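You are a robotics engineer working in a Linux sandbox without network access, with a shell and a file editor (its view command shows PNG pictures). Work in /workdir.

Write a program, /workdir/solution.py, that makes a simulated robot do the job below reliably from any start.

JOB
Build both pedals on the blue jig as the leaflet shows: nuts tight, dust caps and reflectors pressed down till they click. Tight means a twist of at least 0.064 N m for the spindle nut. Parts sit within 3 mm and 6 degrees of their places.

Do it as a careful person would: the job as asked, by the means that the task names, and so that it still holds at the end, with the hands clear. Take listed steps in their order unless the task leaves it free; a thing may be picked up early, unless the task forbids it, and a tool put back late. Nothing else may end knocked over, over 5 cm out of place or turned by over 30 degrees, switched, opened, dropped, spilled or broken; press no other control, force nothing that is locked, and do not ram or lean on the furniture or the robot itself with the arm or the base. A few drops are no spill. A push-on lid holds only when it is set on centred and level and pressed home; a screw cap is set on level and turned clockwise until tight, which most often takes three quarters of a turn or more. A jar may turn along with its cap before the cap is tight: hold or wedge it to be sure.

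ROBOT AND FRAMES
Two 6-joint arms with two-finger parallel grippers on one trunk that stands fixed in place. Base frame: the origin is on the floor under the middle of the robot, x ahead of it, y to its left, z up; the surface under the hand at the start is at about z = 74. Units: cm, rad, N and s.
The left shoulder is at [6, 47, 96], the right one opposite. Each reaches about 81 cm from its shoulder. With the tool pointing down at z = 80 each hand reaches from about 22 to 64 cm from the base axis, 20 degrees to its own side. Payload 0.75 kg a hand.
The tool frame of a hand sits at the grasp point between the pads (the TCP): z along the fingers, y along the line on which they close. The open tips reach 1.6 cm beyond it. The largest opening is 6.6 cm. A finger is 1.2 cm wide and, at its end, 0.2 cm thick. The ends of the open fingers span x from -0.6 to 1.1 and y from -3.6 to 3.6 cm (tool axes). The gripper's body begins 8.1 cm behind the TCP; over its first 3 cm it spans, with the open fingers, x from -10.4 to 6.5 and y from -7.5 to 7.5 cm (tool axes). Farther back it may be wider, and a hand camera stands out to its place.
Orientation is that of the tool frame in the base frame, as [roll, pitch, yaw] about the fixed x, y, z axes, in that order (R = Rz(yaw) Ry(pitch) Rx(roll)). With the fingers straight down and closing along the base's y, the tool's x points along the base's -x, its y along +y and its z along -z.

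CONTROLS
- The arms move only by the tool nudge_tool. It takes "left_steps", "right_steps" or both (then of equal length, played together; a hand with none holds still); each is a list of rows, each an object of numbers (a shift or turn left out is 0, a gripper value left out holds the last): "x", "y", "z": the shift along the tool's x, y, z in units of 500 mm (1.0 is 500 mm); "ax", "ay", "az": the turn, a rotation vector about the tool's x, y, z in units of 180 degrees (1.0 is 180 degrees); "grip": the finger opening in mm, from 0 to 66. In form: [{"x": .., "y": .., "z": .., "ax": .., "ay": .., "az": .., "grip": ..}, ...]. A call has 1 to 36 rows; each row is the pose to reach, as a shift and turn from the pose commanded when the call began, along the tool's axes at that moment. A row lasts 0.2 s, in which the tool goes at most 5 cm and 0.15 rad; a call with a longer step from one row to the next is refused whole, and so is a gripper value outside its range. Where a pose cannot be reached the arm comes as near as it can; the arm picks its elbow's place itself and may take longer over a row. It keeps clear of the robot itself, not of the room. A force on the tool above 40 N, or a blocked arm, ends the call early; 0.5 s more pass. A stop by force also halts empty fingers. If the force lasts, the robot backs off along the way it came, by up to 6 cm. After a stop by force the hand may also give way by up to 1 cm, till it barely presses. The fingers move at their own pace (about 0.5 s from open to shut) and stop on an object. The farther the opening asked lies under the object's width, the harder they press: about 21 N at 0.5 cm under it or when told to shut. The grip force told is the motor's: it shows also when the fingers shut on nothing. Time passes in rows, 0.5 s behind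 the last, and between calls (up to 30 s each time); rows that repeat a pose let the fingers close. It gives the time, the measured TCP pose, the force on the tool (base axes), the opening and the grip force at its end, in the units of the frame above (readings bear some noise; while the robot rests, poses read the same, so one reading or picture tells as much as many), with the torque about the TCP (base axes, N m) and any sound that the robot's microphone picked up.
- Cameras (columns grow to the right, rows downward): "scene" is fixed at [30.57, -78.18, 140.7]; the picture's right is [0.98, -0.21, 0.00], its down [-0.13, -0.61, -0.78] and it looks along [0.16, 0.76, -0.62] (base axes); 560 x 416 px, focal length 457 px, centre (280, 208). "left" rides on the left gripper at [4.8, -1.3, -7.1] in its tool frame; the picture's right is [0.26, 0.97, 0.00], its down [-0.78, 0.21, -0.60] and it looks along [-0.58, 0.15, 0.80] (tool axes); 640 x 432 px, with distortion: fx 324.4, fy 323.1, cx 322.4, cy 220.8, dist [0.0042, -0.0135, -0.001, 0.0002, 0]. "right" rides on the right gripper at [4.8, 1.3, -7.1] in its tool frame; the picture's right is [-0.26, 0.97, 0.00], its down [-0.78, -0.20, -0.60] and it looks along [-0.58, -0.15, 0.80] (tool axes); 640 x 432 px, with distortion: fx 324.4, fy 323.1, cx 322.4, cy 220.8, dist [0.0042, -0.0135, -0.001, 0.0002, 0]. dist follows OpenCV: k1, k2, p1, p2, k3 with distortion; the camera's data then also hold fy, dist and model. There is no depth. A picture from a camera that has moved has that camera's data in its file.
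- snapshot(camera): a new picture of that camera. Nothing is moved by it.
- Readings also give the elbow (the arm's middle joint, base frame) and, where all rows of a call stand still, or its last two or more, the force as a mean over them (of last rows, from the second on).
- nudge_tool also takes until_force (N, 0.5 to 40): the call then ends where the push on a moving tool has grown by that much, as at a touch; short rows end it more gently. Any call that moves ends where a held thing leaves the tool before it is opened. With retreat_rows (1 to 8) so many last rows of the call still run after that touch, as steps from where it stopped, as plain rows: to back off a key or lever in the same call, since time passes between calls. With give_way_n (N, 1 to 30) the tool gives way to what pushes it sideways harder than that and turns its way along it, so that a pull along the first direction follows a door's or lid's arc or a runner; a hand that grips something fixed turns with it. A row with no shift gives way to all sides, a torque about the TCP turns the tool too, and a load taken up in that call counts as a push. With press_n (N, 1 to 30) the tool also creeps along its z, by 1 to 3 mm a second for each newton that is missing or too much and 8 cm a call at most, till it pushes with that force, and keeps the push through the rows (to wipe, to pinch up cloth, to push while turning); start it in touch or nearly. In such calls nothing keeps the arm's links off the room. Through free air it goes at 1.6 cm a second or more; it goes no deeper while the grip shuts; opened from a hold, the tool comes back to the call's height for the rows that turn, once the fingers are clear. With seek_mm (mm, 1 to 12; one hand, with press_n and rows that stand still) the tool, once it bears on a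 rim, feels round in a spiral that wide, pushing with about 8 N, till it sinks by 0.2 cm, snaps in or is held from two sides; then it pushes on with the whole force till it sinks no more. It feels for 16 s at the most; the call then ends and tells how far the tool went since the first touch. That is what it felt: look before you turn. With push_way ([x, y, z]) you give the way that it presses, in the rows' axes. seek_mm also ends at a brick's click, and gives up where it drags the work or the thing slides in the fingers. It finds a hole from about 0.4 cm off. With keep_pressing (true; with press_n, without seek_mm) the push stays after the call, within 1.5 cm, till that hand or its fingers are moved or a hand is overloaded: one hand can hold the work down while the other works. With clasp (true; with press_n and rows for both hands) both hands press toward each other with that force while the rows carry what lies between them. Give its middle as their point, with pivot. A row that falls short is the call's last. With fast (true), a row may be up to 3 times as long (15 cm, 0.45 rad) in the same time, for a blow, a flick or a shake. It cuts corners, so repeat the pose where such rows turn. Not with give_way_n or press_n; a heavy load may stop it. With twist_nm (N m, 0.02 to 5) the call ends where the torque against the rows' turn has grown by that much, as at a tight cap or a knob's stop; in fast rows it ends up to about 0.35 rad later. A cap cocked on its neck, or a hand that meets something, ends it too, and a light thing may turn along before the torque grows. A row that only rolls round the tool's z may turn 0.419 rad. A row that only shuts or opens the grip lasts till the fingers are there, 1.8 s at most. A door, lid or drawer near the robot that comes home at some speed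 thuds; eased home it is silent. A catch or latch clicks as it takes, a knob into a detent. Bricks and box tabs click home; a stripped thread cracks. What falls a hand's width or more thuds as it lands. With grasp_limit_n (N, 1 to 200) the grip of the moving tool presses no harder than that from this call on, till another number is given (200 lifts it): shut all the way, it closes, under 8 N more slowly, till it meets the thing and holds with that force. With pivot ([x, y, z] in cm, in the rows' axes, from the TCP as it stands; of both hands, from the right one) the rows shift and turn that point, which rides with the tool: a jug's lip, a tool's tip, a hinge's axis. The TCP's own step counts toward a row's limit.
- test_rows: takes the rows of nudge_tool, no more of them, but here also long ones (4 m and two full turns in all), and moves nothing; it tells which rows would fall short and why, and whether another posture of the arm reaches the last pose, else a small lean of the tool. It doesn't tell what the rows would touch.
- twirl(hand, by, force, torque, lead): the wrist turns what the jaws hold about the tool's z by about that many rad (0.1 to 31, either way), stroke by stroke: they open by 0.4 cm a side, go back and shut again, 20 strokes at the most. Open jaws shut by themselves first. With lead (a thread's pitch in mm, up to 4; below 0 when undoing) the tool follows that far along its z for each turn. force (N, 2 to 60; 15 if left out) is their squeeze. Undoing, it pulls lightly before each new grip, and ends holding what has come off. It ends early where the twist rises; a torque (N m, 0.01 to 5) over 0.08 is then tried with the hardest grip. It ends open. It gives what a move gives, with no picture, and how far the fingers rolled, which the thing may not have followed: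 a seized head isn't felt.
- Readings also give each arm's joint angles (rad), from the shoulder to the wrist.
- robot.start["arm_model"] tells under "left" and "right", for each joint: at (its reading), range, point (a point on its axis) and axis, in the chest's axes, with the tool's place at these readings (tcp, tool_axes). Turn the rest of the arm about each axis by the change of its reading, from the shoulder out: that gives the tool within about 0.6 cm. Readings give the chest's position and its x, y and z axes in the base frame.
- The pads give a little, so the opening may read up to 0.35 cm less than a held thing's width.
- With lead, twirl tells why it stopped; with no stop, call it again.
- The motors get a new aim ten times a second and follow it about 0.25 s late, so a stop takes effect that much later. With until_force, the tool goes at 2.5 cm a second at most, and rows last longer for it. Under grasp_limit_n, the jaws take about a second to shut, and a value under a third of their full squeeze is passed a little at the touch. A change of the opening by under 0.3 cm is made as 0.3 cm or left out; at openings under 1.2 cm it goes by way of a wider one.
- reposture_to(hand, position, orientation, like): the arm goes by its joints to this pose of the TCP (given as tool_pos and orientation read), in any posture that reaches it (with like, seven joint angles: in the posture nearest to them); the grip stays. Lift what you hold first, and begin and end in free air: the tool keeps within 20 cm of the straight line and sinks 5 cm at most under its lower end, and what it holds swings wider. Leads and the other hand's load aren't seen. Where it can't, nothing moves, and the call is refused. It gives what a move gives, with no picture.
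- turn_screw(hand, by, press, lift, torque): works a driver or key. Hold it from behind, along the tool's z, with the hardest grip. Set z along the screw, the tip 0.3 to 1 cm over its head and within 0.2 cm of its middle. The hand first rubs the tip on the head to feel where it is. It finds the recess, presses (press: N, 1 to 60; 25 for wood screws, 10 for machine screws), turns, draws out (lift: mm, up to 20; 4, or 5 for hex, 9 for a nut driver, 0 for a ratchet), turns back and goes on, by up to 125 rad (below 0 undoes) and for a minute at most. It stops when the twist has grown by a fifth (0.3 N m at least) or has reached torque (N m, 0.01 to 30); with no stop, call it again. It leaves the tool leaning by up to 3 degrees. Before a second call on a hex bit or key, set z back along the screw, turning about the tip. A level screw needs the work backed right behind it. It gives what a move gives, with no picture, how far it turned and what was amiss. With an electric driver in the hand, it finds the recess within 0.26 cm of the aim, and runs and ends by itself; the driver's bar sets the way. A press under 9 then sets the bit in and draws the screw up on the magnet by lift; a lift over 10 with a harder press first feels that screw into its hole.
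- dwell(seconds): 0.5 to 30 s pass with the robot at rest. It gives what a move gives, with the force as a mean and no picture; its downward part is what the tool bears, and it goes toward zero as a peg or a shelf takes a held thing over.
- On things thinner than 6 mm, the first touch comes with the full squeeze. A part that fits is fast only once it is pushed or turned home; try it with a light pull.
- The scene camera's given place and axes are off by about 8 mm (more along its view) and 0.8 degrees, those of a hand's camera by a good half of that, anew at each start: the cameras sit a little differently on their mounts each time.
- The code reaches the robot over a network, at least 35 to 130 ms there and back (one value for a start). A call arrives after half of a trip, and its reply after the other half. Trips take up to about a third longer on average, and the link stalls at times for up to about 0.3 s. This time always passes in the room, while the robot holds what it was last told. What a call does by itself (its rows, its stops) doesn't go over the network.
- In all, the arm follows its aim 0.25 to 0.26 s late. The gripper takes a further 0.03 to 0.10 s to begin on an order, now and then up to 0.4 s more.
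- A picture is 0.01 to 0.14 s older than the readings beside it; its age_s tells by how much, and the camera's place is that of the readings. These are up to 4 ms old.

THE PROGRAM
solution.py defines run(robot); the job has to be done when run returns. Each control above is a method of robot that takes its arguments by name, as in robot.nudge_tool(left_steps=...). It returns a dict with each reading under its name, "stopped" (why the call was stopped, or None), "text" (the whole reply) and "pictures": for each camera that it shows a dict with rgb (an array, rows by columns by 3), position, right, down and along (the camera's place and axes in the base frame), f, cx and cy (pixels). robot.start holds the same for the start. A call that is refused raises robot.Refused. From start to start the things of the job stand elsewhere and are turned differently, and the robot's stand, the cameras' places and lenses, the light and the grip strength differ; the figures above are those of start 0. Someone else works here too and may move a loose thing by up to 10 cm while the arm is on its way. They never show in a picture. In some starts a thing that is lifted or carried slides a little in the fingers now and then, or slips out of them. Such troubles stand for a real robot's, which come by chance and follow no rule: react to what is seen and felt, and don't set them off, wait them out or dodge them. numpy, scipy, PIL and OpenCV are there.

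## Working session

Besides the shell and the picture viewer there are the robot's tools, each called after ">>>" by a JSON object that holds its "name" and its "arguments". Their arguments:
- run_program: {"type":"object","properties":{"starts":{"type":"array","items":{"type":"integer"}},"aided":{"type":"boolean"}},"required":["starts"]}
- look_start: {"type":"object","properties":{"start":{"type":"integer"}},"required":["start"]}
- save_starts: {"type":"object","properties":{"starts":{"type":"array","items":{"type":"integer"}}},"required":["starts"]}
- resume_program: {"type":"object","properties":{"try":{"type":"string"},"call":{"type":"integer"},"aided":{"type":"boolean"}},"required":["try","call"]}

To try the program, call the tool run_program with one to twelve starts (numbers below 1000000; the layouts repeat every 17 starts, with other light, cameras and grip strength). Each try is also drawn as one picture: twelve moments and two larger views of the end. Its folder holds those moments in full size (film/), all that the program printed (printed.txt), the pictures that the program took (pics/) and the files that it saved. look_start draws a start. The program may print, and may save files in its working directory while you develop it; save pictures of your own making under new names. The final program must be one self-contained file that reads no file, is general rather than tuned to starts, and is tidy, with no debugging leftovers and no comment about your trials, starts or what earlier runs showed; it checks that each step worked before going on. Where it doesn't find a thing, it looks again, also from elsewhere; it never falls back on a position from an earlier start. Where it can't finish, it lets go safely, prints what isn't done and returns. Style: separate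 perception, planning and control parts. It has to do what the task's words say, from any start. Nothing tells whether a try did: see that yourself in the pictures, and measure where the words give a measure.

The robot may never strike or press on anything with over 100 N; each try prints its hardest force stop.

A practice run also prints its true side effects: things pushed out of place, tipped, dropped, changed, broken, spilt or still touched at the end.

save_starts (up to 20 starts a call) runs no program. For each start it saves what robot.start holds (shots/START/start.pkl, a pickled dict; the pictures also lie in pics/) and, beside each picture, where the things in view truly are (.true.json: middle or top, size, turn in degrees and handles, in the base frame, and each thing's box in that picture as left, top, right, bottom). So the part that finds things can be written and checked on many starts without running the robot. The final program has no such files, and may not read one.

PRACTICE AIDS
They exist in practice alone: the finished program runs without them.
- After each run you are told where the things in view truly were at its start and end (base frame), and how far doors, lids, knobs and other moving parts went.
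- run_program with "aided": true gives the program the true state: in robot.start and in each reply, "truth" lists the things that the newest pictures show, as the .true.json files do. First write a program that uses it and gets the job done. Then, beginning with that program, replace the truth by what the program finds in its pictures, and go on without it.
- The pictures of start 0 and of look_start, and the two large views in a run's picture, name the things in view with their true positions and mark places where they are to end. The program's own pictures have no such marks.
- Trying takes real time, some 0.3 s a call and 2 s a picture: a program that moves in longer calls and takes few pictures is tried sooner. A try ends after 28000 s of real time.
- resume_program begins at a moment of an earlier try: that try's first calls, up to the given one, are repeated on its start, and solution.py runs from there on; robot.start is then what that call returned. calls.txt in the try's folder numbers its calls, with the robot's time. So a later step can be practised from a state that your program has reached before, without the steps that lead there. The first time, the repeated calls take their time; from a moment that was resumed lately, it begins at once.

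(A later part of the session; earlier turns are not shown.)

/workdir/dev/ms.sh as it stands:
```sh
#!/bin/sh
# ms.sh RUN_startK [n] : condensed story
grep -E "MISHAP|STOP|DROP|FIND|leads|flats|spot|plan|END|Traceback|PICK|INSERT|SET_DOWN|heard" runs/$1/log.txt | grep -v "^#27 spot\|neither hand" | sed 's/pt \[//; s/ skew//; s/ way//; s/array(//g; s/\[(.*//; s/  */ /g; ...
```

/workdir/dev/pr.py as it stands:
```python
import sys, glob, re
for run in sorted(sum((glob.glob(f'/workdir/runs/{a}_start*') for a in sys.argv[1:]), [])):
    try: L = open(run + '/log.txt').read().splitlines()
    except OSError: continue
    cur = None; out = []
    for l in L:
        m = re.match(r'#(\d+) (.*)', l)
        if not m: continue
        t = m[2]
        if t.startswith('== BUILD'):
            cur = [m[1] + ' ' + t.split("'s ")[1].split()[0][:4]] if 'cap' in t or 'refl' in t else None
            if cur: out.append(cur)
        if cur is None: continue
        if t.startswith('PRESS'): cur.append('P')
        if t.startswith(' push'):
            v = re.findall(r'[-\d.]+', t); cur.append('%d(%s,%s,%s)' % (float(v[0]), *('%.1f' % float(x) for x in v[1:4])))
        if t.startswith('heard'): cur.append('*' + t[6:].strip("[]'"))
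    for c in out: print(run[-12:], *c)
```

>>> {"name": "run_program", "arguments": {"starts": [166,167,168,169,170,171,172,173,174,175,176,177]}}

```text
start 166: the program ran to its end; ended at 2114 s after 1384 calls; force stops 0; side effects: none; picture: runs/051_start166/film.png
truly, at the start (base frame, cm): pedal spindle middle [65.7, 22.0, 81.7], turned -91.0 degrees; dust seal middle [50.5, 22.2, 76.4], turned -91.0 degrees; inner bearing middle [50.5, 28.0, 76.5], turned -91.0 degrees; pedal body middle [63.4, 10.0, 78.4], turned 125.0 degrees; outer bearing middle [50.6, 33.8, 76.5], turned -91.0 degrees; spindle washer middle [50.7, 39.6, 76.4], turned -91.0 degrees; pedal spindle middle [64.9, -19.4, 81.7], turned -88.0 degrees; dust seal middle [49.7, -19.8, 76.4], turned -88.0 degrees; inner bearing middle [49.9, -25.6, 76.5], turned -88.0 degrees; pedal body middle [69.0, -3.7, 78.4], turned 126.0 degrees; outer bearing middle [50.0, -31.4, 76.5], turned -88.0 degrees; spindle washer middle [50.2, -37.2, 76.4], turned -88.0 degrees; spindle nut middle [57.7, 22.1, 76.6], turned -91.0 degrees; dust cap middle [45.0, 7.7, 75.0], turned 85.0 degrees; pedal reflector middle [57.8, 33.9, 78.5], turned -91.0 degrees; pedal reflector middle [57.9, 39.7, 78.5], turned -91.0 degrees
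truly, at the end (base frame, cm): pedal body middle [54.0, 7.8, 82.2], turned 90.0 degrees; pedal spindle middle [54.0, -5.8, 81.5], turned -94.0 degrees; dust seal middle [54.0, -5.8, 77.6], turned -41.0 degrees; pedal body middle [54.0, -5.8, 82.2], turned -92.0 degrees; dust cap middle [54.0, 7.8, 87.3], turned -58.0 degrees; pedal reflector middle [54.1, 3.5, 83.4], turned -90.0 degrees; pedal reflector middle [54.0, 12.0, 83.4], turned -90.0 degrees; dust cap middle [54.0, -5.8, 87.3], turned -61.0 degrees; pedal reflector middle [53.8, -10.1, 83.3], turned -92.0 degrees; pedal reflector middle [54.2, -1.5, 83.3], turned -92.0 degrees
Both pedals are built.

start 167: the program ran to its end; ended at 2259 s after 1404 calls; force stops 0; side effects: none; picture: runs/051_start167/film.png
truly, at the start (base frame, cm): pedal spindle middle [63.8, 10.3, 81.7], turned -100.0 degrees; dust seal middle [48.8, 12.8, 76.4], turned -100.0 degrees; inner bearing middle [49.8, 18.5, 76.5], turned -100.0 degrees; pedal body middle [37.6, 21.6, 78.4], turned -54.0 degrees; outer bearing middle [50.8, 24.2, 76.5], turned -100.0 degrees; spindle washer middle [51.7, 29.9, 76.4], turned -100.0 degrees; pedal spindle middle [52.9, -21.2, 81.7], turned -91.0 degrees; dust seal middle [37.7, -20.8, 76.4], turned -91.0 degrees; inner bearing middle [37.6, -26.6, 76.5], turned -91.0 degrees; pedal body middle [60.6, -6.0, 78.4], turned -142.0 degrees; outer bearing middle [37.4, -32.4, 76.5], turned -91.0 degrees; spindle washer middle [37.3, -38.2, 76.4], turned -91.0 degrees; spindle nut middle [55.9, 11.6, 76.6], turned -100.0 degrees; dust cap middle [38.9, 4.3, 75.0], turned -10.0 degrees; pedal reflector middle [57.9, 23.2, 78.5], turned -100.0 degrees; pedal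 reflector middle [58.9, 28.9, 78.5], turned -100.0 degrees
truly, at the end (base frame, cm): pedal body middle [54.0, 2.8, 82.2], turned 91.0 degrees; pedal spindle middle [54.0, -10.8, 81.5], turned -94.0 degrees; dust seal middle [54.0, -10.8, 77.6], turned 27.0 degrees; pedal body middle [54.0, -10.8, 82.2], turned 89.0 degrees; dust cap middle [54.0, 2.8, 87.3], turned 8.0 degrees; pedal reflector middle [54.1, -1.5, 83.3], turned -89.0 degrees; pedal reflector middle [53.9, 7.1, 83.3], turned -89.0 degrees; dust cap middle [54.0, -10.8, 87.3], turned -40.0 degrees; pedal reflector middle [54.1, -6.5, 83.3], turned -91.0 degrees; pedal parts board middle [45.5, -29.6, 76.2], turned -92.0 degrees
Both pedals are built.

start 168: the program ran to its end; ended at 2536 s after 1536 calls; force stops 0; side effects: none; picture: runs/051_start168/film.png
truly, at the start (base frame, cm): pedal spindle middle [68.1, 27.0, 81.7], turned -65.0 degrees; dust seal middle [54.4, 20.5, 76.4], turned -65.0 degrees; inner bearing middle [51.9, 25.8, 76.5], turned -65.0 degrees; pedal body middle [38.2, 32.7, 75.1], turned 116.0 degrees; outer bearing middle [49.4, 31.0, 76.5], turned -65.0 degrees; spindle washer middle [46.9, 36.3, 76.4], turned -65.0 degrees; pedal spindle middle [57.8, -22.1, 81.7], turned -91.0 degrees; dust seal middle [42.6, -21.9, 76.4], turned -91.0 degrees; inner bearing middle [42.5, -27.7, 76.5], turned -91.0 degrees; pedal body middle [69.8, -28.4, 78.4], turned 91.0 degrees; outer bearing middle [42.4, -33.5, 76.5], turned -91.0 degrees; spindle washer middle [42.3, -39.3, 76.4], turned -91.0 degrees; spindle nut middle [60.9, 23.6, 76.6], turned -65.0 degrees; dust cap middle [63.4, 30.0, 76.4], turned -9.0 degrees; pedal reflector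 middle [55.8, 34.3, 78.5], turned -65.0 degrees; pedal reflector middle [53.3, 39.5, 78.5], turned -65.0 degrees
truly, at the end (base frame, cm): pedal body middle [54.0, 7.7, 82.2], turned 90.0 degrees; pedal body middle [54.0, -5.8, 82.2], turned 89.0 degrees; dust cap middle [54.0, 7.7, 87.3], turned -99.0 degrees; pedal reflector middle [54.0, 12.0, 83.3], turned -90.0 degrees; pedal reflector middle [54.0, 3.4, 83.4], turned -90.0 degrees; dust cap middle [54.0, -5.8, 87.3], turned 55.0 degrees; pedal reflector middle [54.0, -10.1, 83.3], turned -91.0 degrees; pedal parts board middle [50.1, -30.7, 76.2], turned -91.0 degrees; pedal parts board middle [57.8, 31.9, 76.2], turned -65.0 degrees
Both pedals are built.

start 169: the program ran to its end; ended at 2862 s after 1723 calls; force stops 0; side effects: none; picture: runs/051_start169/film.png
truly, at the start (base frame, cm): pedal spindle middle [51.4, 19.2, 81.7], turned -107.0 degrees; dust seal middle [36.8, 23.5, 76.4], turned -107.0 degrees; inner bearing middle [38.4, 29.0, 76.5], turned -107.0 degrees; pedal body middle [37.0, 48.6, 78.4], turned -151.0 degrees; outer bearing middle [40.1, 34.6, 76.5], turned -107.0 degrees; spindle washer middle [41.7, 40.2, 76.4], turned -107.0 degrees; pedal spindle middle [62.1, -14.7, 81.7], turned -85.0 degrees; dust seal middle [47.0, -16.1, 76.4], turned -85.0 degrees; inner bearing middle [47.5, -21.9, 76.5], turned -85.0 degrees; pedal body middle [63.5, -39.7, 78.4], turned 35.0 degrees; outer bearing middle [48.0, -27.6, 76.5], turned -85.0 degrees; spindle nut middle [43.7, 21.4, 76.6], turned -107.0 degrees; dust cap middle [59.6, 44.4, 75.0], turned 101.0 degrees; pedal reflector middle [47.0, 32.7, 78.5], turned -107.0 degrees; pedal reflector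 middle [48.7, 38.3, 78.5], turned -107.0 degrees; spindle nut middle [54.2, -15.4, 76.6], turned -85.0 degrees
truly, at the end (base frame, cm): pedal body middle [54.0, 7.8, 82.2], turned 90.0 degrees; pedal spindle middle [54.0, -5.8, 81.5], turned -90.0 degrees; pedal body middle [54.1, -5.8, 82.2], turned 91.0 degrees; dust cap middle [54.0, 7.8, 87.3], turned 154.0 degrees; pedal reflector middle [54.0, 3.5, 83.3], turned -90.0 degrees; pedal reflector middle [66.0, 6.5, 74.2], turned -46.0 degrees; dust cap middle [54.1, -5.8, 87.3], turned -165.0 degrees; pedal reflector middle [54.0, -1.5, 83.4], turned -89.0 degrees; pedal parts board middle [47.1, 29.4, 76.2], turned -106.0 degrees
Not done: the left pedal's reflector.

start 170: the program ran to its end; ended at 2300 s after 1553 calls; force stops 0; side effects: none; picture: runs/051_start170/film.png
truly, at the start (base frame, cm): pedal spindle middle [50.8, 17.9, 81.7], turned -96.0 degrees; dust seal middle [35.7, 19.4, 76.4], turned -96.0 degrees; inner bearing middle [36.3, 25.1, 76.5], turned -96.0 degrees; pedal body middle [55.4, 38.2, 79.8], turned -166.0 degrees; outer bearing middle [36.8, 30.9, 76.5], turned -96.0 degrees; spindle washer middle [37.4, 36.7, 76.4], turned -96.0 degrees; pedal spindle middle [64.0, -16.2, 81.7], turned -88.0 degrees; dust seal middle [48.8, -16.8, 76.4], turned -88.0 degrees; inner bearing middle [49.0, -22.6, 76.5], turned -88.0 degrees; pedal body middle [43.6, -5.1, 78.4], turned 61.0 degrees; outer bearing middle [49.2, -28.4, 76.5], turned -88.0 degrees; spindle washer middle [49.4, -34.2, 76.4], turned -88.0 degrees; spindle nut middle [42.9, 18.7, 76.6], turned -96.0 degrees; dust cap middle [45.2, 44.1, 75.0], turned 4.0 degrees; pedal reflector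 middle [44.0, 30.4, 78.5], turned -96.0 degrees; pedal reflector middle [44.6, 36.2, 78.5], turned -96.0 degrees
truly, at the end (base frame, cm): pedal body middle [54.0, 7.8, 82.2], turned 90.0 degrees; pedal spindle middle [54.0, -5.8, 81.5], turned -92.0 degrees; pedal body middle [54.0, -5.8, 82.2], turned -92.0 degrees; dust cap middle [54.0, 7.8, 87.3], turned 107.0 degrees; pedal reflector middle [54.0, 12.1, 83.3], turned -90.0 degrees; pedal reflector middle [54.0, 3.5, 83.3], turned -90.0 degrees; dust cap middle [54.0, -5.8, 87.3], turned 172.0 degrees; pedal reflector middle [54.2, -1.5, 83.4], turned -92.0 degrees; pedal parts board middle [44.5, 27.2, 76.2], turned -95.0 degrees
Both pedals are built.

start 171: the program ran to its end; ended at 2465 s after 1542 calls; force stops 0; side effects: none; picture: runs/051_start171/film.png
truly, at the start (base frame, cm): pedal spindle middle [68.1, 23.3, 81.7], turned -74.0 degrees; dust seal middle [53.5, 19.2, 76.4], turned -74.0 degrees; inner bearing middle [51.9, 24.8, 76.5], turned -74.0 degrees; pedal body middle [38.6, 30.1, 78.4], turned -2.0 degrees; outer bearing middle [50.4, 30.4, 76.5], turned -74.0 degrees; spindle washer middle [48.8, 36.0, 76.4], turned -74.0 degrees; pedal spindle middle [63.8, -21.8, 81.7], turned -93.0 degrees; dust seal middle [48.6, -20.9, 76.4], turned -93.0 degrees; inner bearing middle [48.2, -26.7, 76.5], turned -93.0 degrees; pedal body middle [38.2, -9.6, 78.4], turned -80.0 degrees; outer bearing middle [47.9, -32.5, 76.5], turned -93.0 degrees; spindle washer middle [47.5, -38.3, 76.4], turned -93.0 degrees; spindle nut middle [60.4, 21.2, 76.6], turned -74.0 degrees; dust cap middle [45.0, 5.4, 75.0], turned 13.0 degrees; pedal reflector middle [57.2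, 32.5, 78.5], turned -74.0 degrees; pedal reflector middle [55.7, 38.1, 78.5], turned -74.0 degrees
truly, at the end (base frame, cm): pedal body middle [54.1, 7.8, 82.2], turned 92.0 degrees; pedal spindle middle [54.0, -5.8, 81.5], turned -92.0 degrees; dust seal middle [54.0, -5.8, 77.6], turned -174.0 degrees; pedal body middle [54.0, -5.8, 82.2], turned 89.0 degrees; dust cap middle [54.0, 7.8, 87.3], turned -54.0 degrees; pedal reflector middle [54.2, 3.5, 83.3], turned -88.0 degrees; pedal reflector middle [53.9, 12.1, 83.3], turned -88.0 degrees; dust cap middle [54.0, -5.8, 87.3], turned 99.0 degrees; pedal reflector middle [54.0, -10.1, 83.3], turned -91.0 degrees; pedal reflector middle [54.1, -1.5, 83.4], turned -91.0 degrees; pedal parts board middle [56.1, -30.1, 76.2], turned -94.0 degrees
Both pedals are built.

start 172: the program ran to its end; ended at 2316 s after 1509 calls; force stops 0; side effects: none; picture: runs/051_start172/film.png
truly, at the start (base frame, cm): pedal spindle middle [60.6, 19.7, 81.7], turned -83.0 degrees; dust seal middle [45.5, 17.9, 76.4], turned -83.0 degrees; inner bearing middle [44.8, 23.7, 76.5], turned -83.0 degrees; pedal body middle [48.7, 10.3, 78.4], turned 106.0 degrees; outer bearing middle [44.1, 29.5, 76.5], turned -83.0 degrees; spindle washer middle [43.5, 35.2, 76.4], turned -83.0 degrees; pedal spindle middle [62.2, -18.8, 81.7], turned -84.0 degrees; dust seal middle [47.1, -20.5, 76.4], turned -84.0 degrees; inner bearing middle [47.8, -26.2, 76.5], turned -84.0 degrees; pedal body middle [39.5, -9.9, 78.4], turned 33.0 degrees; outer bearing middle [48.4, -32.0, 76.5], turned -84.0 degrees; spindle washer middle [49.0, -37.8, 76.4], turned -84.0 degrees; spindle nut middle [52.6, 18.8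, 76.6], turned -83.0 degrees; dust cap middle [65.6, 7.1, 75.0], turned -22.0 degrees; pedal reflector middle [51.3, 30.5, 78.5], turned -83.0 degrees; pedal reflector middle [50.6, 36.3, 78.5], turned -83.0 degrees
truly, at the end (base frame, cm): pedal body middle [54.0, 7.8, 82.2], turned 91.0 degrees; pedal spindle middle [54.0, -5.8, 81.5], turned -94.0 degrees; pedal body middle [54.1, -5.8, 82.2], turned -88.0 degrees; dust cap middle [54.0, 7.8, 87.3], turned 76.0 degrees; pedal reflector middle [54.0, 12.0, 83.3], turned -89.0 degrees; pedal reflector middle [54.1, 3.5, 83.3], turned -89.0 degrees; dust cap middle [54.1, -5.8, 87.3], turned -28.0 degrees; pedal reflector middle [54.2, -10.1, 83.3], turned -88.0 degrees; pedal reflector middle [53.9, -1.5, 83.3], turned -88.0 degrees; pedal parts board middle [52.4, 27.5, 76.2], turned -83.0 degrees; pedal parts board middle [56.0, -28.2, 76.2], turned -84.0 degrees
Both pedals are built.

start 173: the program ran to its end; ended at 2280 s after 1618 calls; force stops 0; side effects: none; picture: runs/051_start173/film.png
truly, at the start (base frame, cm): pedal spindle middle [67.4, 22.5, 81.7], turned -70.0 degrees; dust seal middle [53.1, 17.4, 76.4], turned -70.0 degrees; inner bearing middle [51.1, 22.8, 76.5], turned -70.0 degrees; pedal body middle [63.3, 0.9, 78.4], turned -170.0 degrees; outer bearing middle [49.1, 28.3, 76.5], turned -70.0 degrees; spindle washer middle [47.2, 33.7, 76.4], turned -70.0 degrees; pedal spindle middle [58.8, -20.3, 81.7], turned -87.0 degrees; dust seal middle [43.6, -21.1, 76.4], turned -87.0 degrees; inner bearing middle [43.9, -26.9, 76.5], turned -87.0 degrees; pedal body middle [45.6, -48.9, 78.4], turned 145.0 degrees; outer bearing middle [44.2, -32.7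, 76.5], turned -87.0 degrees; spindle washer middle [44.5, -38.5, 76.4], turned -87.0 degrees; spindle nut middle [59.8, 19.8, 76.6], turned -70.0 degrees; dust cap middle [38.8, 36.1, 75.0], turned 31.0 degrees; pedal reflector middle [55.9, 30.9, 78.5], turned -70.0 degrees; pedal reflector middle [53.9, 36.4, 78.5], turned -70.0 degrees
truly, at the end (base frame, cm): pedal body middle [54.1, 2.8, 82.2], turned 87.0 degrees; pedal body middle [54.0, -10.8, 82.2], turned 90.0 degrees; dust cap middle [54.1, 2.8, 87.3], turned -73.0 degrees; pedal reflector middle [53.9, -1.5, 83.3], turned -93.0 degrees; pedal reflector middle [54.3, 7.1, 83.3], turned -93.0 degrees; dust cap middle [54.0, -10.8, 87.3], turned 42.0 degrees; pedal reflector middle [54.0, -15.1, 83.4], turned -90.0 degrees; pedal parts board middle [52.1, -29.4, 76.2], turned -87.0 degrees
Both pedals are built.

start 174: the program ran to its end; ended at 2363 s after 1570 calls; force stops 0; side effects: none; picture: runs/051_start174/film.png
truly, at the start (base frame, cm): pedal spindle middle [57.6, 22.6, 81.7], turned -105.0 degrees; dust seal middle [43.0, 26.5, 76.4], turned -105.0 degrees; inner bearing middle [44.5, 32.1, 76.5], turned -105.0 degrees; pedal body middle [67.6, 4.1, 78.4], turned 121.0 degrees; outer bearing middle [46.0, 37.7, 76.5], turned -105.0 degrees; spindle washer middle [47.5, 43.3, 76.4], turned -105.0 degrees; pedal spindle middle [64.0, -19.2, 81.7], turned -101.0 degrees; dust seal middle [49.0, -16.4, 76.4], turned -101.0 degrees; inner bearing middle [47.9, -22.1, 76.5], turned -101.0 degrees; pedal body middle [64.2, -34.1, 79.8], turned 47.0 degrees; outer bearing middle [46.9, -27.8, 76.5], turned -101.0 degrees; spindle washer middle [45.8,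 -33.5, 76.4], turned -101.0 degrees; spindle nut middle [49.9, 24.7, 76.6], turned -105.0 degrees; dust cap middle [38.5, 13.1, 75.0], turned 104.0 degrees; pedal reflector middle [53.0, 36.1, 78.5], turned -105.0 degrees; pedal reflector middle [54.5, 41.7, 78.5], turned -105.0 degrees
truly, at the end (base frame, cm): pedal body middle [54.0, 7.7, 82.2], turned 89.0 degrees; pedal body middle [54.0, -5.8, 82.2], turned 89.0 degrees; dust cap middle [54.0, 7.7, 87.3], turned -158.0 degrees; pedal reflector middle [53.9, 3.4, 83.4], turned -91.0 degrees; pedal reflector middle [54.1, 12.0, 83.3], turned -91.0 degrees; dust cap middle [54.0, -5.8, 87.3], turned -16.0 degrees; pedal reflector middle [54.1, -1.5, 83.3], turned -91.0 degrees; pedal reflector middle [54.0, -10.1, 83.3], turned -91.0 degrees; pedal parts board middle [52.8, 32.9, 76.2], turned -106.0 degrees
Both pedals are built.

start 175: the program ran to its end; ended at 2624 s after 1586 calls; force stops 0; side effects: none; picture: runs/051_start175/film.png
truly, at the start (base frame, cm): pedal spindle middle [65.3, 20.9, 81.7], turned -91.0 degrees; dust seal middle [50.1, 21.1, 76.4], turned -91.0 degrees; inner bearing middle [50.1, 26.9, 76.5], turned -91.0 degrees; pedal body middle [66.8, 38.7, 79.8], turned 150.0 degrees; outer bearing middle [50.2, 32.7, 76.5], turned -91.0 degrees; spindle washer middle [50.2, 38.5, 76.4], turned -91.0 degrees; pedal spindle middle [50.1, -15.8, 81.7], turned -96.0 degrees; dust seal middle [35.0, -14.2, 76.4], turned -96.0 degrees; inner bearing middle [34.4, -20.0, 76.5], turned -96.0 degrees; pedal body middle [38.5, -42.7, 75.1], turned -179.0 degrees; outer bearing middle [33.8, -25.7, 76.5], turned -96.0 degrees; spindle washer middle [33.2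, -31.5, 76.4], turned -96.0 degrees; spindle nut middle [57.3, 21.0, 76.6], turned -91.0 degrees; dust cap middle [40.3, 27.4, 75.0], turned -63.0 degrees; pedal reflector middle [57.4, 32.8, 78.5], turned -91.0 degrees; pedal reflector middle [57.4, 38.6, 78.5], turned -91.0 degrees
truly, at the end (base frame, cm): pedal body middle [54.0, 7.7, 82.2], turned -90.0 degrees; pedal body middle [54.0, -5.7, 82.2], turned 92.0 degrees; dust cap middle [54.0, 7.7, 87.3], turned 152.0 degrees; pedal reflector middle [54.0, 12.0, 83.3], turned -90.0 degrees; pedal reflector middle [54.1, 3.4, 83.4], turned -90.0 degrees; dust cap middle [54.0, -5.7, 87.3], turned 31.0 degrees; pedal reflector middle [54.1, -10.0, 83.3], turned -88.0 degrees; pedal reflector middle [53.9, -1.5, 83.3], turned -88.0 degrees; pedal parts board middle [42.0, -23.9, 76.2], turned -96.0 degrees
Both pedals are built.

start 176: the program ran to its end; ended at 2580 s after 1651 calls; force stops 0; side effects: none; picture: runs/051_start176/film.png
truly, at the start (base frame, cm): pedal spindle middle [50.3, 19.9, 81.7], turned -97.0 degrees; dust seal middle [35.2, 21.7, 76.4], turned -97.0 degrees; inner bearing middle [36.0, 27.5, 76.5], turned -97.0 degrees; pedal body middle [69.4, 21.3, 78.4], turned 95.0 degrees; outer bearing middle [36.7, 33.2, 76.5], turned -97.0 degrees; spindle washer middle [37.4, 39.0, 76.4], turned -97.0 degrees; pedal spindle middle [52.2, -17.3, 81.7], turned -72.0 degrees; dust seal middle [37.7, -21.9, 76.4], turned -72.0 degrees; inner bearing middle [39.5, -27.5, 76.5], turned -72.0 degrees; pedal body middle [56.8, -23.3, 79.8], turned 32.0 degrees; outer bearing middle [41.2, -33.0, 76.5], turned -72.0 degrees; spindle washer middle [43.0, -38.5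, 76.4], turned -72.0 degrees; spindle nut middle [42.4, 20.8, 76.6], turned -97.0 degrees; dust cap middle [45.4, 3.5, 75.0], turned -179.0 degrees; pedal reflector middle [43.8, 32.5, 78.5], turned -97.0 degrees; pedal reflector middle [44.5, 38.3, 78.5], turned -97.0 degrees
truly, at the end (base frame, cm): pedal body middle [54.0, 7.7, 82.2], turned 93.0 degrees; pedal spindle middle [54.0, -5.8, 81.5], turned -90.0 degrees; pedal body middle [54.1, -5.7, 82.2], turned -90.0 degrees; spindle washer middle [54.0, -5.8, 86.7], turned 59.0 degrees; dust cap middle [54.0, 7.7, 87.3], turned -71.0 degrees; pedal reflector middle [54.2, 3.4, 83.3], turned 93.0 degrees; pedal reflector middle [53.8, 12.0, 83.3], turned -87.0 degrees; spindle nut middle [54.0, -5.8, 87.2], turned 30.0 degrees; dust cap middle [48.0, -47.7, 75.0], turned -77.0 degrees; pedal reflector middle [48.2, -30.9, 78.5], turned -72.0 degrees; pedal reflector middle [49.9, -36.5, 78.5], turned -72.0 degrees; pedal parts board middle [44.1, 29.5, 76.2], turned -97.0 degrees; pedal parts board middle [48.0, -27.8, 76.2], turned -72.0 degrees
Not done: the right pedal's cap, the right pedal's reflector, the right pedal's reflector.

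start 177: the program ran to its end; ended at 3331 s after 1803 calls; force stops 0; side effects: none; picture: runs/051_start177/film.png
truly, at the start (base frame, cm): pedal spindle middle [63.8, 16.9, 81.7], turned -97.0 degrees; dust seal middle [48.7, 18.8, 76.4], turned -97.0 degrees; inner bearing middle [49.4, 24.5, 76.5], turned -97.0 degrees; pedal body middle [50.5, 46.3, 78.4], turned -74.0 degrees; outer bearing middle [50.1, 30.3, 76.5], turned -97.0 degrees; pedal spindle middle [65.9, -14.3, 81.7], turned -91.0 degrees; dust seal middle [50.7, -14.1, 76.4], turned -91.0 degrees; inner bearing middle [50.6, -19.9, 76.5], turned -91.0 degrees; pedal body middle [55.3, -40.2, 78.4], turned 56.0 degrees; outer bearing middle [50.5, -25.7, 76.5], turned -91.0 degrees; spindle washer middle [50.5, -31.5, 76.4], turned -91.0 degrees; spindle nut middle [55.9, 17.9, 76.6], turned -97.0 degrees; dust cap middle [40.9, 16.4, 75.0], turned -35.0 degrees; pedal reflector middle [57.3, 29.6, 78.5], turned -97.0 degrees; pedal reflector middle [58.0, 35.4, 78.5], turned -97.0 degrees; spindle nut middle [57.9, -14.2, 76.6], turned -91.0 degrees
truly, at the end (base frame, cm): pedal body middle [53.9, 7.7, 82.2], turned 72.0 degrees; pedal body middle [54.0, -5.7, 82.2], turned -57.0 degrees; dust cap middle [53.9, 7.7, 87.3], turned 31.0 degrees; pedal reflector middle [52.0, 13.9, 74.2], turned -6.0 degrees; pedal reflector middle [52.6, 3.6, 83.3], turned -108.0 degrees; dust cap middle [54.0, -5.7, 87.3], turned 176.0 degrees; pedal reflector middle [51.6, -2.1, 83.3], turned -57.0 degrees; pedal reflector middle [62.0, -5.8, 74.2], turned 56.0 degrees
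Not done: the left pedal's reflector, the right pedal's reflector.
```

```bash
cd /workdir; python dev/st.py 051; python dev/pr.py 051; for s in 166 167 168 170 171 172 173 174 175; do echo "$s: $(grep MISHAP runs/051_start$s/log.txt | cut -d' ' -f1,3- | tr '\n' ';')"; done
```

```text
                  166        167        168        169        170        171        172        173        174        175        176        177
explore          37/0       39/0       40/0       38/0       37/0       40/0       39/0       38/0       38/0       40/0       38/0       38/0
fwd               0/0        0/0        0/0        0/0        0/0       93/0       80/0        0/0        0/0        0/0        0/0       91/0
spindle l        75/2       73/2       75/2       76/2      134/8       48/2       52/3      117/7       80/2   298/3!!!       76/2       42/2
spindle r        44/2       47/2       51/2       50/3       49/2       46/2       59/4       82/5       50/2       82/4       56/3       48/2
seal l           57/2       73/3       75/2       61/2       64/2       59/2       82/2       70/2       61/2       56/2       85/2       63/2
seal r           68/2       60/2       58/2       68/2       79/2       69/2       88/2       73/2       82/2       82/2       62/2       65/2
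inner b l        65/2       58/2       54/2       64/2       54/3       54/2       74/3       52/2       54/2       53/2       45/2       58/2
inner b r        56/2       53/2       57/2       59/2       50/2       56/2       64/2       52/2       74/2   118/2!!!       58/2       64/2
body l           64/3       82/4    351/3!!       74/3       64/2       78/3       82/4     123/14       62/2       68/2       64/2   217/2!!!
body r           65/3       72/2       63/3       90/3       67/2       78/3       69/3       60/2       79/2   149/2!!!       85/3      112/4
sweep           201/3      300/6      161/4      238/3      229/4     297/10      121/0       54/0      177/2      193/4      173/3      113/4
outer b l        46/2       58/2       53/3       64/5       48/3       67/4       52/3       56/4       69/6       58/4       42/2       60/3
outer b r        57/4       48/2       63/5       48/2       44/2       70/6       50/3       58/6       50/2       61/5       52/2       55/3
washer l         48/3       58/2       54/2       49/3       47/2       52/3       43/2       54/4       51/2       52/2       48/2       54/2
washer r         44/2       52/3       72/4       67/3       50/2       71/4       49/3       42/2       46/2       44/2       48/2       54/2
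nut l            48/3       61/3       52/3       61/3       54/3       66/5       61/3       50/3     110/15       53/3       51/3       52/3
screw           591/0      693/0      726/0      703/0      713/0      751/0      678/0      731/0      763/0      734/0      686/0      730/0
nut r            56/3       51/3       81/7       64/3       64/3       56/3       53/3       43/3       64/3       49/3       61/3       76/5
cap l            96/2       51/2       60/2      122/4       67/3       60/2       68/2       63/4       66/3       55/2       53/3       49/2
press           117/0      120/0      128/0      105/0      118/0      132/0      122/0      128/0      128/0      126/0       66/0       84/0
cap r            54/3       66/2       66/2       58/2       54/2       61/2       63/2       52/2       57/2      109/2 632/114!!!       69/3
reflect l        83/6        4/0      111/4  618/18!!!      134/7       61/2      132/5      116/4      120/4       68/3       81/4  585/14!!!
reflect r       127/5      122/4       69/2       70/3       64/2       86/5      121/4     153/11       65/2       59/2             527/16!!!
051_start166 977 cap P 16(-0.7,0.9,-0.7) *snap 24(0.4,1.0,-1.8)
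051_start166 1041 cap P *snap 16(0.0,0.1,-1.5)
051_start166 1089 refl P *snap 16(-0.0,1.6,-1.6)
051_start166 1154 refl P *snap 16(-1.1,1.0,-1.6)
051_start166 1222 refl P *snap 16(-0.8,-0.1,-1.2)
051_start166 1275 refl P *snap 16(-1.5,-0.2,-2.4)
051_start167 1016 cap P 16(-0.1,0.3,-0.2) *snap 24(-0.1,0.6,-1.2)
051_start167 1064 cap P *snap 16(-1.8,-0.2,-1.5)
051_start167 1112 refl P *snap 16(0.5,0.5,-1.9)
051_start167 1185 refl P *snap 16(-1.6,0.2,-2.2)
051_start167 1245 refl P *snap 16(-0.6,-0.3,-1.4)
051_start167 1297 refl P *snap 16(-1.2,-0.8,-1.8)
051_start168 1175 cap P *snap 16(-0.5,0.8,-1.1)
051_start168 1222 cap P 16(-0.4,-0.3,-0.3) *snap 24(-0.7,-0.3,-1.1)
051_start168 1274 refl P *snap 16(-0.8,-0.4,-1.5)
051_start168 1320 refl P *snap 16(-0.1,0.5,-1.4)
051_start168 1366 refl P *snap 16(-0.0,-0.8,-1.5)
051_start168 1444 refl P *snap 16(-1.7,-0.4,-1.4)
051_start169 1138 cap P 16(0.6,0.6,-0.4) *snap 24(-0.6,1.5,-1.2)
051_start169 1217 cap P 16(1.0,1.2,0.0) *snap 24(-1.1,-0.6,-1.2)
051_start169 1266 refl *thud
051_start169 1365 refl
051_start169 1385 refl
051_start169 1401 refl
051_start169 1418 refl
051_start169 1433 refl
051_start169 1450 refl P *snap 16(-0.2,-0.0,-1.9)
051_start169 1517 refl P *snap 16(-1.6,-0.2,-1.5)
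051_start169 1606 refl P *snap 16(-0.8,-1.2,-1.6)
051_start170 1143 cap P *snap 16(-0.7,0.5,-1.5)
051_start170 1194 cap P 16(-0.3,-0.2,-0.2) *snap 24(-0.1,-0.6,-1.3)
051_start170 1238 refl P *snap 16(-0.2,0.6,-1.1)
051_start170 1295 refl P *snap 16(-0.5,0.3,-1.3)
051_start170 1359 refl P *snap 16(0.3,-1.5,-2.0)
051_start170 1438 refl P *snap 16(-1.7,0.5,-2.2)
051_start171 1134 cap P *snap 16(-1.1,0.2,-1.2)
051_start171 1182 cap P *snap 16(-1.2,-0.8,-1.4)
051_start171 1226 refl P *snap 16(0.3,0.1,-1.1)
051_start171 1280 refl P *snap 16(-0.1,0.2,-1.3)
051_start171 1369 refl P *snap 16(0.4,-0.2,-1.6)
051_start171 1439 refl P *snap 16(-0.6,0.7,-1.4)
051_start172 1132 cap P *snap 16(-0.2,0.4,-1.0)
051_start172 1182 cap P 16(-0.6,-0.9,-0.3) *snap 24(-0.6,-1.2,-1.2)
051_start172 1230 refl P *snap 16(-1.2,0.8,-1.7)
051_start172 1288 refl P *snap 16(-0.4,0.4,-1.6)
051_start172 1339 refl P *snap 16(-1.3,0.9,-0.8)
051_start172 1395 refl P *snap 16(-1.7,-0.9,-2.3)
051_start173 1240 cap P 16(0.0,-0.1,-0.2) *snap 24(0.0,-1.1,-1.4)
051_start173 1296 cap P *snap 16(-1.5,1.4,-1.2)
051_start173 1342 refl P *snap 16(0.1,1.2,-1.8)
051_start173 1398 refl P *snap 16(0.6,0.5,-1.5)
051_start173 1455 refl P *snap 16(1.6,0.3,-1.5)
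051_start173 1534 refl P *snap 16(1.5,-1.9,-0.7)
051_start174 1184 cap P 16(0.1,0.6,-0.4) *snap 24(0.3,1.0,-1.4)
051_start174 1238 cap P *snap 16(-0.8,0.2,-1.1)
051_start174 1288 refl P *snap 16(-0.3,1.0,-1.5)
051_start174 1348 refl P *snap 16(-0.9,0.3,-2.0)
051_start174 1402 refl P *snap 16(0.1,-0.7,-1.0)
051_start174 1474 refl P *snap 16(0.4,-1.8,-2.1)
051_start175 1211 cap P *snap 16(-0.3,-0.2,-1.5)
051_start175 1255 cap P 16(-0.9,-1.1,-0.6) *snap 24(-0.3,-0.5,-1.5)
051_start175 1330 refl P *snap 16(-1.4,-0.7,-1.8)
051_start175 1388 refl P *snap 16(-0.0,1.1,-1.6)
051_start175 1448 refl P *snap 16(-0.8,-0.7,-2.0)
051_start175 1498 refl P *snap 16(-1.2,-0.6,-1.6)
051_start176 1027 cap P 16(-0.5,-0.1,-0.2) *snap 24(-1.6,1.1,-1.3)
051_start176 1073 cap
051_start176 1158 cap
051_start176 1219 cap
051_start176 1279 cap
051_start176 1341 cap
051_start176 1401 cap
051_start176 1483 refl P *snap 16(-1.1,0.7,-1.4)
051_start176 1557 refl P *snap 16(-1.0,-0.6,-2.1)
051_start177 1222 cap P *snap 16(-0.3,0.1,-1.1)
051_start177 1261 cap P 16(0.2,-0.7,-0.3) *snap 24(-0.8,-1.4,-1.4)
051_start177 1320 refl P *snap 16(-0.7,0.2,-1.5)
051_start177 1373 refl *thud
051_start177 1451 refl
051_start177 1472 refl
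051_start177 1488 refl
051_start177 1505 refl
051_start177 1522 refl
051_start177 1537 refl P *snap 16(0.5,-0.6,-0.7)
051_start177 1634 refl
051_start177 1735 refl
051_start177 1754 refl
051_start177 1768 refl
051_start177 1785 refl
166: 
167: 
168: #294 the fingers missed the body;#319 the body has left the fingers;
170: 
171: 
172: 
173: 
174: 
175: #54 the spindle has left the fingers;#62 neither hand gets there;#64 neither hand gets there;#67 neither hand gets there;#70 neither hand gets there;#72 neither hand gets there;#75 neither hand gets there;#104 the fingers missed the spindle;#335 neither hand gets there;#337 neither hand gets there;#339 neither hand gets there;#342 neither hand gets there;#345 neither hand gets there;#347 neither hand gets there;#455 the body has left the fingers;#455 neither hand gets there;#457 neither hand gets there;#459 neither hand gets there;#461 neither hand gets there;#463 neither hand gets there;#465 neither hand gets there;
```

```bash
cd /workdir; for s in 169 176 177; do echo "=== $s"; dev/ms.sh 051_start$s 400 | awk '/cap|reflector|MISHAP|FIND|leads|END/{f=1} f' | awk -F'[# ]' '$2>1000 || /MISHAP/' | cut -c1-140 | head -n 75; done
```

```text
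=== 169
#1141 spot True cap free [59.9 44.7 75. ] tilt 180 yaw -1 
#1141 plan 21.3 left REST 0. 0. 1.1] 0 0 az -61 lean 47 at [59.7 45.1 75.9] -> az 40 lean -43 at [37.3 8.4 75.7] PICK
#1154 plan 21.4 left REST 0. 0. 1.1] 0 0 az -57 lean 47 at [59.7 44.8 77.8] -> az 42 lean -43 at [37.4 8.5 75.7] SET_DOWN
#1166 spot True cap free [38. 8.7 75.3] tilt 89 yaw -50 
#1168 spot True cap free [38.1 8.8 75.3] tilt 90 yaw -50 
#1168 plan 2.7 left final 0. 0. 1.1] 0 0 az -140 lean 36 at [38.4 9.1 75.5] -> az -80 lean -54 at [54.2 8.1 88. ] PICK
#1183 plan 2.5 left final 0. 0. 1.1] 0 0 az -140 lean 36 at [38.6 9.1 78.4] -> az -80 lean -54 at [54.2 8.3 88. ] INSERT
#1216 heard snap
#1221 spot True cap free [47.5 9.3 75. ] tilt 0 yaw -4 
#1221 plan 2.2 right final 0. 0. 1.1] 0 0 az 26 lean -40 at [46.9 9. 75.7] -> az 10 lean -40 at [53.6 -5.8 88.3] PICK
#1239 plan 0.6 right final 0. 0. 1.1] 0 0 az 26 lean -41 at [46.8 9. 78.7] -> az 10 lean -40 at [53.5 -5.8 88.4] INSERT
#1265 heard snap
#1269 plan 2.2 left final 0. 0. 3.2] 0 0 az -16 lean 24 at [49. 38.4 79.7] -> az -44 lean 24 at [57.1 11.1 88.6] PICK
#1284 plan 1.2 left final 0. 0. 3.2] 0 0 az -18 lean 24 at [48.8 38.4 82.2] -> az -44 lean 23 at [57.1 11.1 88.5] INSERT
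#1361 heard thud
#1365 MISHAP the reflector is not in its place
#1370 FIND reflector lost [57.3 11. 83.5] tilt 0 yaw 45
#1378 leads [[66.3, 6.6, 74.2]), [52.3, -2.3, 78.7]), [46. , 15.9, 76.5])]
#1385 spot True reflector free [66.2 6.5 74.1] tilt 92 yaw 126 
#1385 MISHAP no grasp takes the reflector to its place
#1385 FIND reflector lost [66.2 6.5 74.1] tilt 92 yaw 126
#1393 leads [[66.2, 6.6, 74.2])]
#1401 spot True reflector free [66.2 6.6 74.1] tilt 92 yaw 121 
#1401 MISHAP no grasp takes the reflector to its place
#1401 FIND reflector lost [66.2 6.6 74.1] tilt 92 yaw 121
#1410 leads [[66.2, 6.6, 74.2]), [58.5, -2.6, 76.8]), [56.8, 19.5, 75.3])]
#1418 spot True reflector free [66.2 6.6 74.1] tilt 92 yaw 122 
#1418 MISHAP no grasp takes the reflector to its place
#1418 FIND reflector lost [66.2 6.6 74.1] tilt 92 yaw 122
#1427 leads [[66.2, 6.6, 74.2]), [45.7, 16.9, 75.6]), [58.3, -3.9, 75.9])]
#1433 spot True reflector free [66.3 6.6 74.1] tilt 92 yaw 125 
#1433 MISHAP no grasp takes the reflector to its place
#1433 FIND reflector lost [66.3 6.6 74.1] tilt 92 yaw 125
#1442 leads [[66.2, 6.6, 74.2]), [53.1, -9.9, 75. ]), [57. , -3.6, 77.4])]
#1450 spot True reflector free [66.3 6.6 74.1] tilt 92 yaw 123 
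#1450 MISHAP no grasp takes the reflector to its place
#1450 FIND reflector lost [66.3 6.6 74.1] tilt 92 yaw 123
#1459 leads [[66.2, 6.6, 74.2]), [58.2, -2.1, 77.1]), [ 53.2, -11. , 75.6])]
#1466 spot True reflector free [66.3 6.6 74.1] tilt 92 yaw 127 
#1468 plan 2.1 left final 0. 0. 3.2] 0 0 az -15 lean 24 at [47.3 32.8 79.7] -> az -45 lean 24 at [51.2 5. 88.6] PICK
#1481 plan 1.2 left final 0. 0. 3.2] 0 0 az -17 lean 24 at [47.2 32.5 82.5] -> az -45 lean 22 at [51.1 5. 88.4] INSERT
#1516 heard snap
#1544 plan 1.2 right final 0. 0. 3.2] 0 0 az 6 lean 30 at [ 55.2 -27.1 79.7] -> az 34 lean 30 at [51.6 -2.3 88.6] PICK
#1557 plan 0.6 right final 0. 0. 3.2] 0 0 az 8 lean 30 at [ 55. -26.9 82.3] -> az 37 lean 29 at [51.7 -2.2 88.5] INSERT
#1605 heard snap
#1608 plan 1.5 right final 0. 0. 3.2] 0 0 az 5 lean 24 at [ 55.7 -32.8 79.7] -> az 35 lean 24 at [56.6 -9.3 88.6] PICK
#1625 plan 1.2 right final 0. 0. 3.2] 0 0 az 6 lean 23 at [ 55.4 -32.8 81.7] -> az 36 lean 23 at [56.6 -9.3 88.4] INSERT
#1663 heard snap
#1722 END t=2857 cpu=728
=== 176
#1030 spot True cap free [45. 3.6 75. ] tilt 0 yaw 19 
#1030 plan 0.6 left final 0. 0. 1.1] 0 0 az -1 lean -33 at [44.4 3.6 75.8] -> az -10 lean -33 at [53. 8.1 88.3] PICK
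#1043 plan 0.3 left final 0. 0. 1.1] 0 0 az -1 lean -34 at [44.7 3.8 78.6] -> az -10 lean -34 at [53.1 8. 88.4] INSERT
#1072 heard snap
#1076 spot True cap free [ 51.2 -10.5 75.3] tilt 23 yaw 136 
#1076 plan 7.2 right final 0. 0. 1.5] 0 0 az 10 lean -29 at [ 50.5 -10.8 76.7] -> az 65 lean -38 at [53.4 -6.4 88.8] PICK
#1094 plan 2.7 right final 0. 0. 1.5] 0 0 az 14 lean -28 at [ 50.5 -10.5 79.5] -> az 69 lean -41 at [53.4 -6.4 88.6] INSERT
#1158 MISHAP the cap does not go in
#1158 plan 2.5 right final 0. 0. 1.5] 0 0 az 72 lean -38 at [53.5 -6.3 90.7] -> az 62 lean -38 at [53.3 -6.3 88. ] INSERT
#1219 MISHAP the cap does not go in
#1219 plan 2.6 right final 0. 0. 1.5] 0 0 az 62 lean -38 at [53.1 -6.4 90.9] -> az 62 lean -38 at [53.3 -6.3 87.9] INSERT
#1279 MISHAP the cap does not go in
#1279 plan 2.8 right final 0. 0. 1.5] 0 0 az 62 lean -38 at [53.2 -6.4 90.6] -> az 63 lean -38 at [53.3 -6.3 87.9] INSERT
#1341 MISHAP the cap does not go in
#1341 plan 3.0 right final 0. 0. 1.5] 0 0 az 62 lean -39 at [53. -6.2 91. ] -> az 73 lean -38 at [53.4 -6.4 87.8] INSERT
#1401 MISHAP the cap does not go in
#1401 plan 3.2 right final 0. 0. 1.5] 0 0 az 73 lean -39 at [53.5 -6.4 90.5] -> az -7 lean -39 at [52.9 -5.5 87.7] INSERT
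#1473 MISHAP the cap does not go in
#1401 plan 3.2 right final 0. 0. 1.5] 0 0 az 73 lean -39 at [53.5 -6.4 90.5] -> az -7 lean -39 at [52.9 -5.5 87.7] SET_DOWN
#1483 spot True cap free [ 47.9 -47.7 75. ] tilt 180 yaw -90 
#1500 plan 6.1 left final 0. 0. 3.2] 0 0 az -7 lean 24 at [43.8 38.6 79.8] -> az -38 lean 24 at [56.1 11.5 88.6] PICK
#1517 plan 1.1 left final 0. 0. 3.2] 0 0 az -9 lean 24 at [43.6 38.4 82.5] -> az -39 lean 22 at [56.1 11.5 88.6] INSERT
#1556 heard snap
#1559 plan 2.1 left final 0. 0. 3.2] 0 0 az 174 lean 30 at [43.4 32.6 79.7] -> az -40 lean 30 at [50.6 4.8 88.6] PICK
#1573 plan 0.4 left final 0. 0. 3.2] 0 0 az 173 lean 30 at [43.4 32.7 82.4] -> az -41 lean 30 at [50.6 4.8 88.5] INSERT
#1619 heard snap
#1650 END t=2574 cpu=732
=== 177
#325 MISHAP the body has left the fingers
#1225 spot True cap free [41.2 16.3 75. ] tilt 1 yaw -173 
#1225 plan 0.5 left final 0. 0. 1.1] 0 0 az -123 lean -34 at [41.5 16.8 75.8] -> az -60 lean -33 at [54. 8.1 88.4] PICK
#1237 plan 0.3 left final 0. 0. 1.1] 0 0 az -122 lean -34 at [41.8 16.5 78.5] -> az -60 lean -33 at [54. 8. 88.4] INSERT
#1260 heard snap
#1264 spot True cap free [34.4 -0.3 75. ] tilt 1 yaw 90 
#1264 plan 0.6 right final 0. 0. 1.1] 0 0 az 121 lean -33 at [34.7 -0.9 75.8] -> az 20 lean -33 at [53.5 -6.2 88.3] PICK
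#1282 plan 0.4 right final 0. 0. 1.1] 0 0 az 122 lean -33 at [35. -1. 78.6] -> az 21 lean -33 at [53.5 -6.3 88.2] INSERT
#1319 heard snap
#1323 plan 1.4 left final 0. 0. 3.2] 0 0 az -8 lean 30 at [58.3 35.1 79.7] -> az -21 lean 30 at [52.5 3.6 88.6] PICK
#1340 plan 0.9 left final 0. 0. 3.2] 0 0 az -6 lean 29 at [58.3 35.1 82.2] -> az -21 lean 28 at [52.4 3.6 88.4] INSERT
#1372 heard snap
#1375 plan 0.9 left final 0. 0. 3.2] 0 0 az -7 lean 30 at [57.6 29.4 79.7] -> az -22 lean 30 at [55.6 11.7 88.6] PICK
#1390 plan 0.4 left final 0. 0. 3.2] 0 0 az -7 lean 30 at [57.6 29.5 82.2] -> az -22 lean 29 at [55.6 11.7 88.4] INSERT
#1447 heard thud
#1451 MISHAP the reflector is not in its place
#1456 FIND reflector lost [55.5 11.6 83.5] tilt 0 yaw 72
#1464 leads [[52.3, 13.3, 74.4]), [57.9, -3.2, 76. ])]
#1472 spot True reflector free [52.3 13.6 74.1] tilt 90 yaw -98 
#1472 MISHAP no grasp takes the reflector to its place
#1472 FIND reflector lost [52.3 13.6 74.1] tilt 90 yaw -98
#1480 leads [[52.6, 13.1, 74.4]), [58.3, -0.4, 74.6]), [60.1, -9.6, 75.3])]
#1488 spot True reflector free [52.4 13.5 74.3] tilt 87 yaw 92 
#1488 MISHAP no grasp takes the reflector to its place
#1488 FIND reflector lost [52.4 13.5 74.3] tilt 87 yaw 92
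#1497 leads [[52.6, 13.1, 74.5]), [58.3, -0.5, 74.8])]
#1505 spot True reflector free [52.5 13.5 74.1] tilt 89 yaw -100 
#1505 MISHAP no grasp takes the reflector to its place
#1505 FIND reflector lost [52.5 13.5 74.1] tilt 89 yaw -100
#1514 leads [[52.7, 13.1, 74.5]), [58.2, -2.3, 77. ]), [52.2, -1.1, 78.2])]
#1522 spot True reflector free [52.5 13.5 74.1] tilt 90 yaw -96 
#1522 MISHAP no grasp takes the reflector to its place
#1522 FIND reflector lost [52.5 13.5 74.1] tilt 90 yaw -96
#1530 leads [[52.5, 13. , 74.3]), [58.4, -1. , 75.9])]
#1537 spot True reflector free [52.5 13.4 74.3] tilt 88 yaw 89 
#1537 MISHAP no grasp takes the reflector to its place
#1537 FIND reflector lost [52.5 13.4 74.3] tilt 88 yaw 89
#1545 leads [[52.6, 13.1, 74.5]), [58.1, 12.5, 77.1]), [58.4, -0.3, 74.9])]
#1553 spot True reflector free [52.5 13.5 74.2] tilt 88 yaw -86 
#1564 plan 1.1 right final 0. 0. 3.2] 0 0 az -1 lean 36 at [ 57.5 -26.5 79.7] -> az 25 lean 36 at [52.2 -2.5 88.6] PICK
#1578 plan 0.5 right final 0. 0. 3.2] 0 0 az 2 lean 36 at [ 57.2 -26.3 82.3] -> az 26 lean 35 at [52.3 -2.5 88.5] INSERT
#1633 heard snap
#1636 plan 1.0 right final 0. 0. 3.2] 0 0 az -1 lean 30 at [ 57.2 -32.2 79.7] -> az 29 lean 30 at [ 56.2 -10.1 88.6] PICK
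#1649 plan 0.5 right final 0. 0. 3.2] 0 0 az 1 lean 30 at [ 56.9 -32. 82.4] -> az 31 lean 29 at [ 56.2 -10.1 88.6] INSERT
#1735 MISHAP the reflector is not in its place
#1740 FIND reflector lost [57. -9.6 83.5] tilt 0 yaw 128
#1748 leads [[62.2, -6.8, 74.2]), [58.5, -2.1, 77.1])]
#1754 spot True reflector free [62.4 -6.3 74.1] tilt 91 yaw -116 
#1754 MISHAP no grasp takes the reflector to its place
#1754 FIND reflector lost [62.4 -6.3 74.1] tilt 91 yaw -116
#1762 leads [[62.1, -6.8, 74.2]), [59.5, 12.6, 74.6])]
#1768 spot True reflector free [62.4 -6.3 74.1] tilt 92 yaw -123 
#1768 MISHAP no grasp takes the reflector to its place
#1768 FIND reflector lost [62.4 -6.3 74.1] tilt 92 yaw -123
#1777 leads [[62.3, -6.5, 74.2])]
#1785 spot True reflector free [62.4 -6.4 74.2] tilt 91 yaw -148 
#1785 MISHAP no grasp takes the reflector to its place
#1785 FIND reflector lost [62.4 -6.4 74.2] tilt 91 yaw -148
#1794 leads [[62.3, -6.5, 74.2]), [ 70.5, -22.9, 74.7])]
#1802 spot True reflector free [62.4 -6.4 74.2] tilt 91 yaw -108 
#1802 MISHAP no grasp takes the reflector to its place
#1802 END t=3315 cpu=984
```

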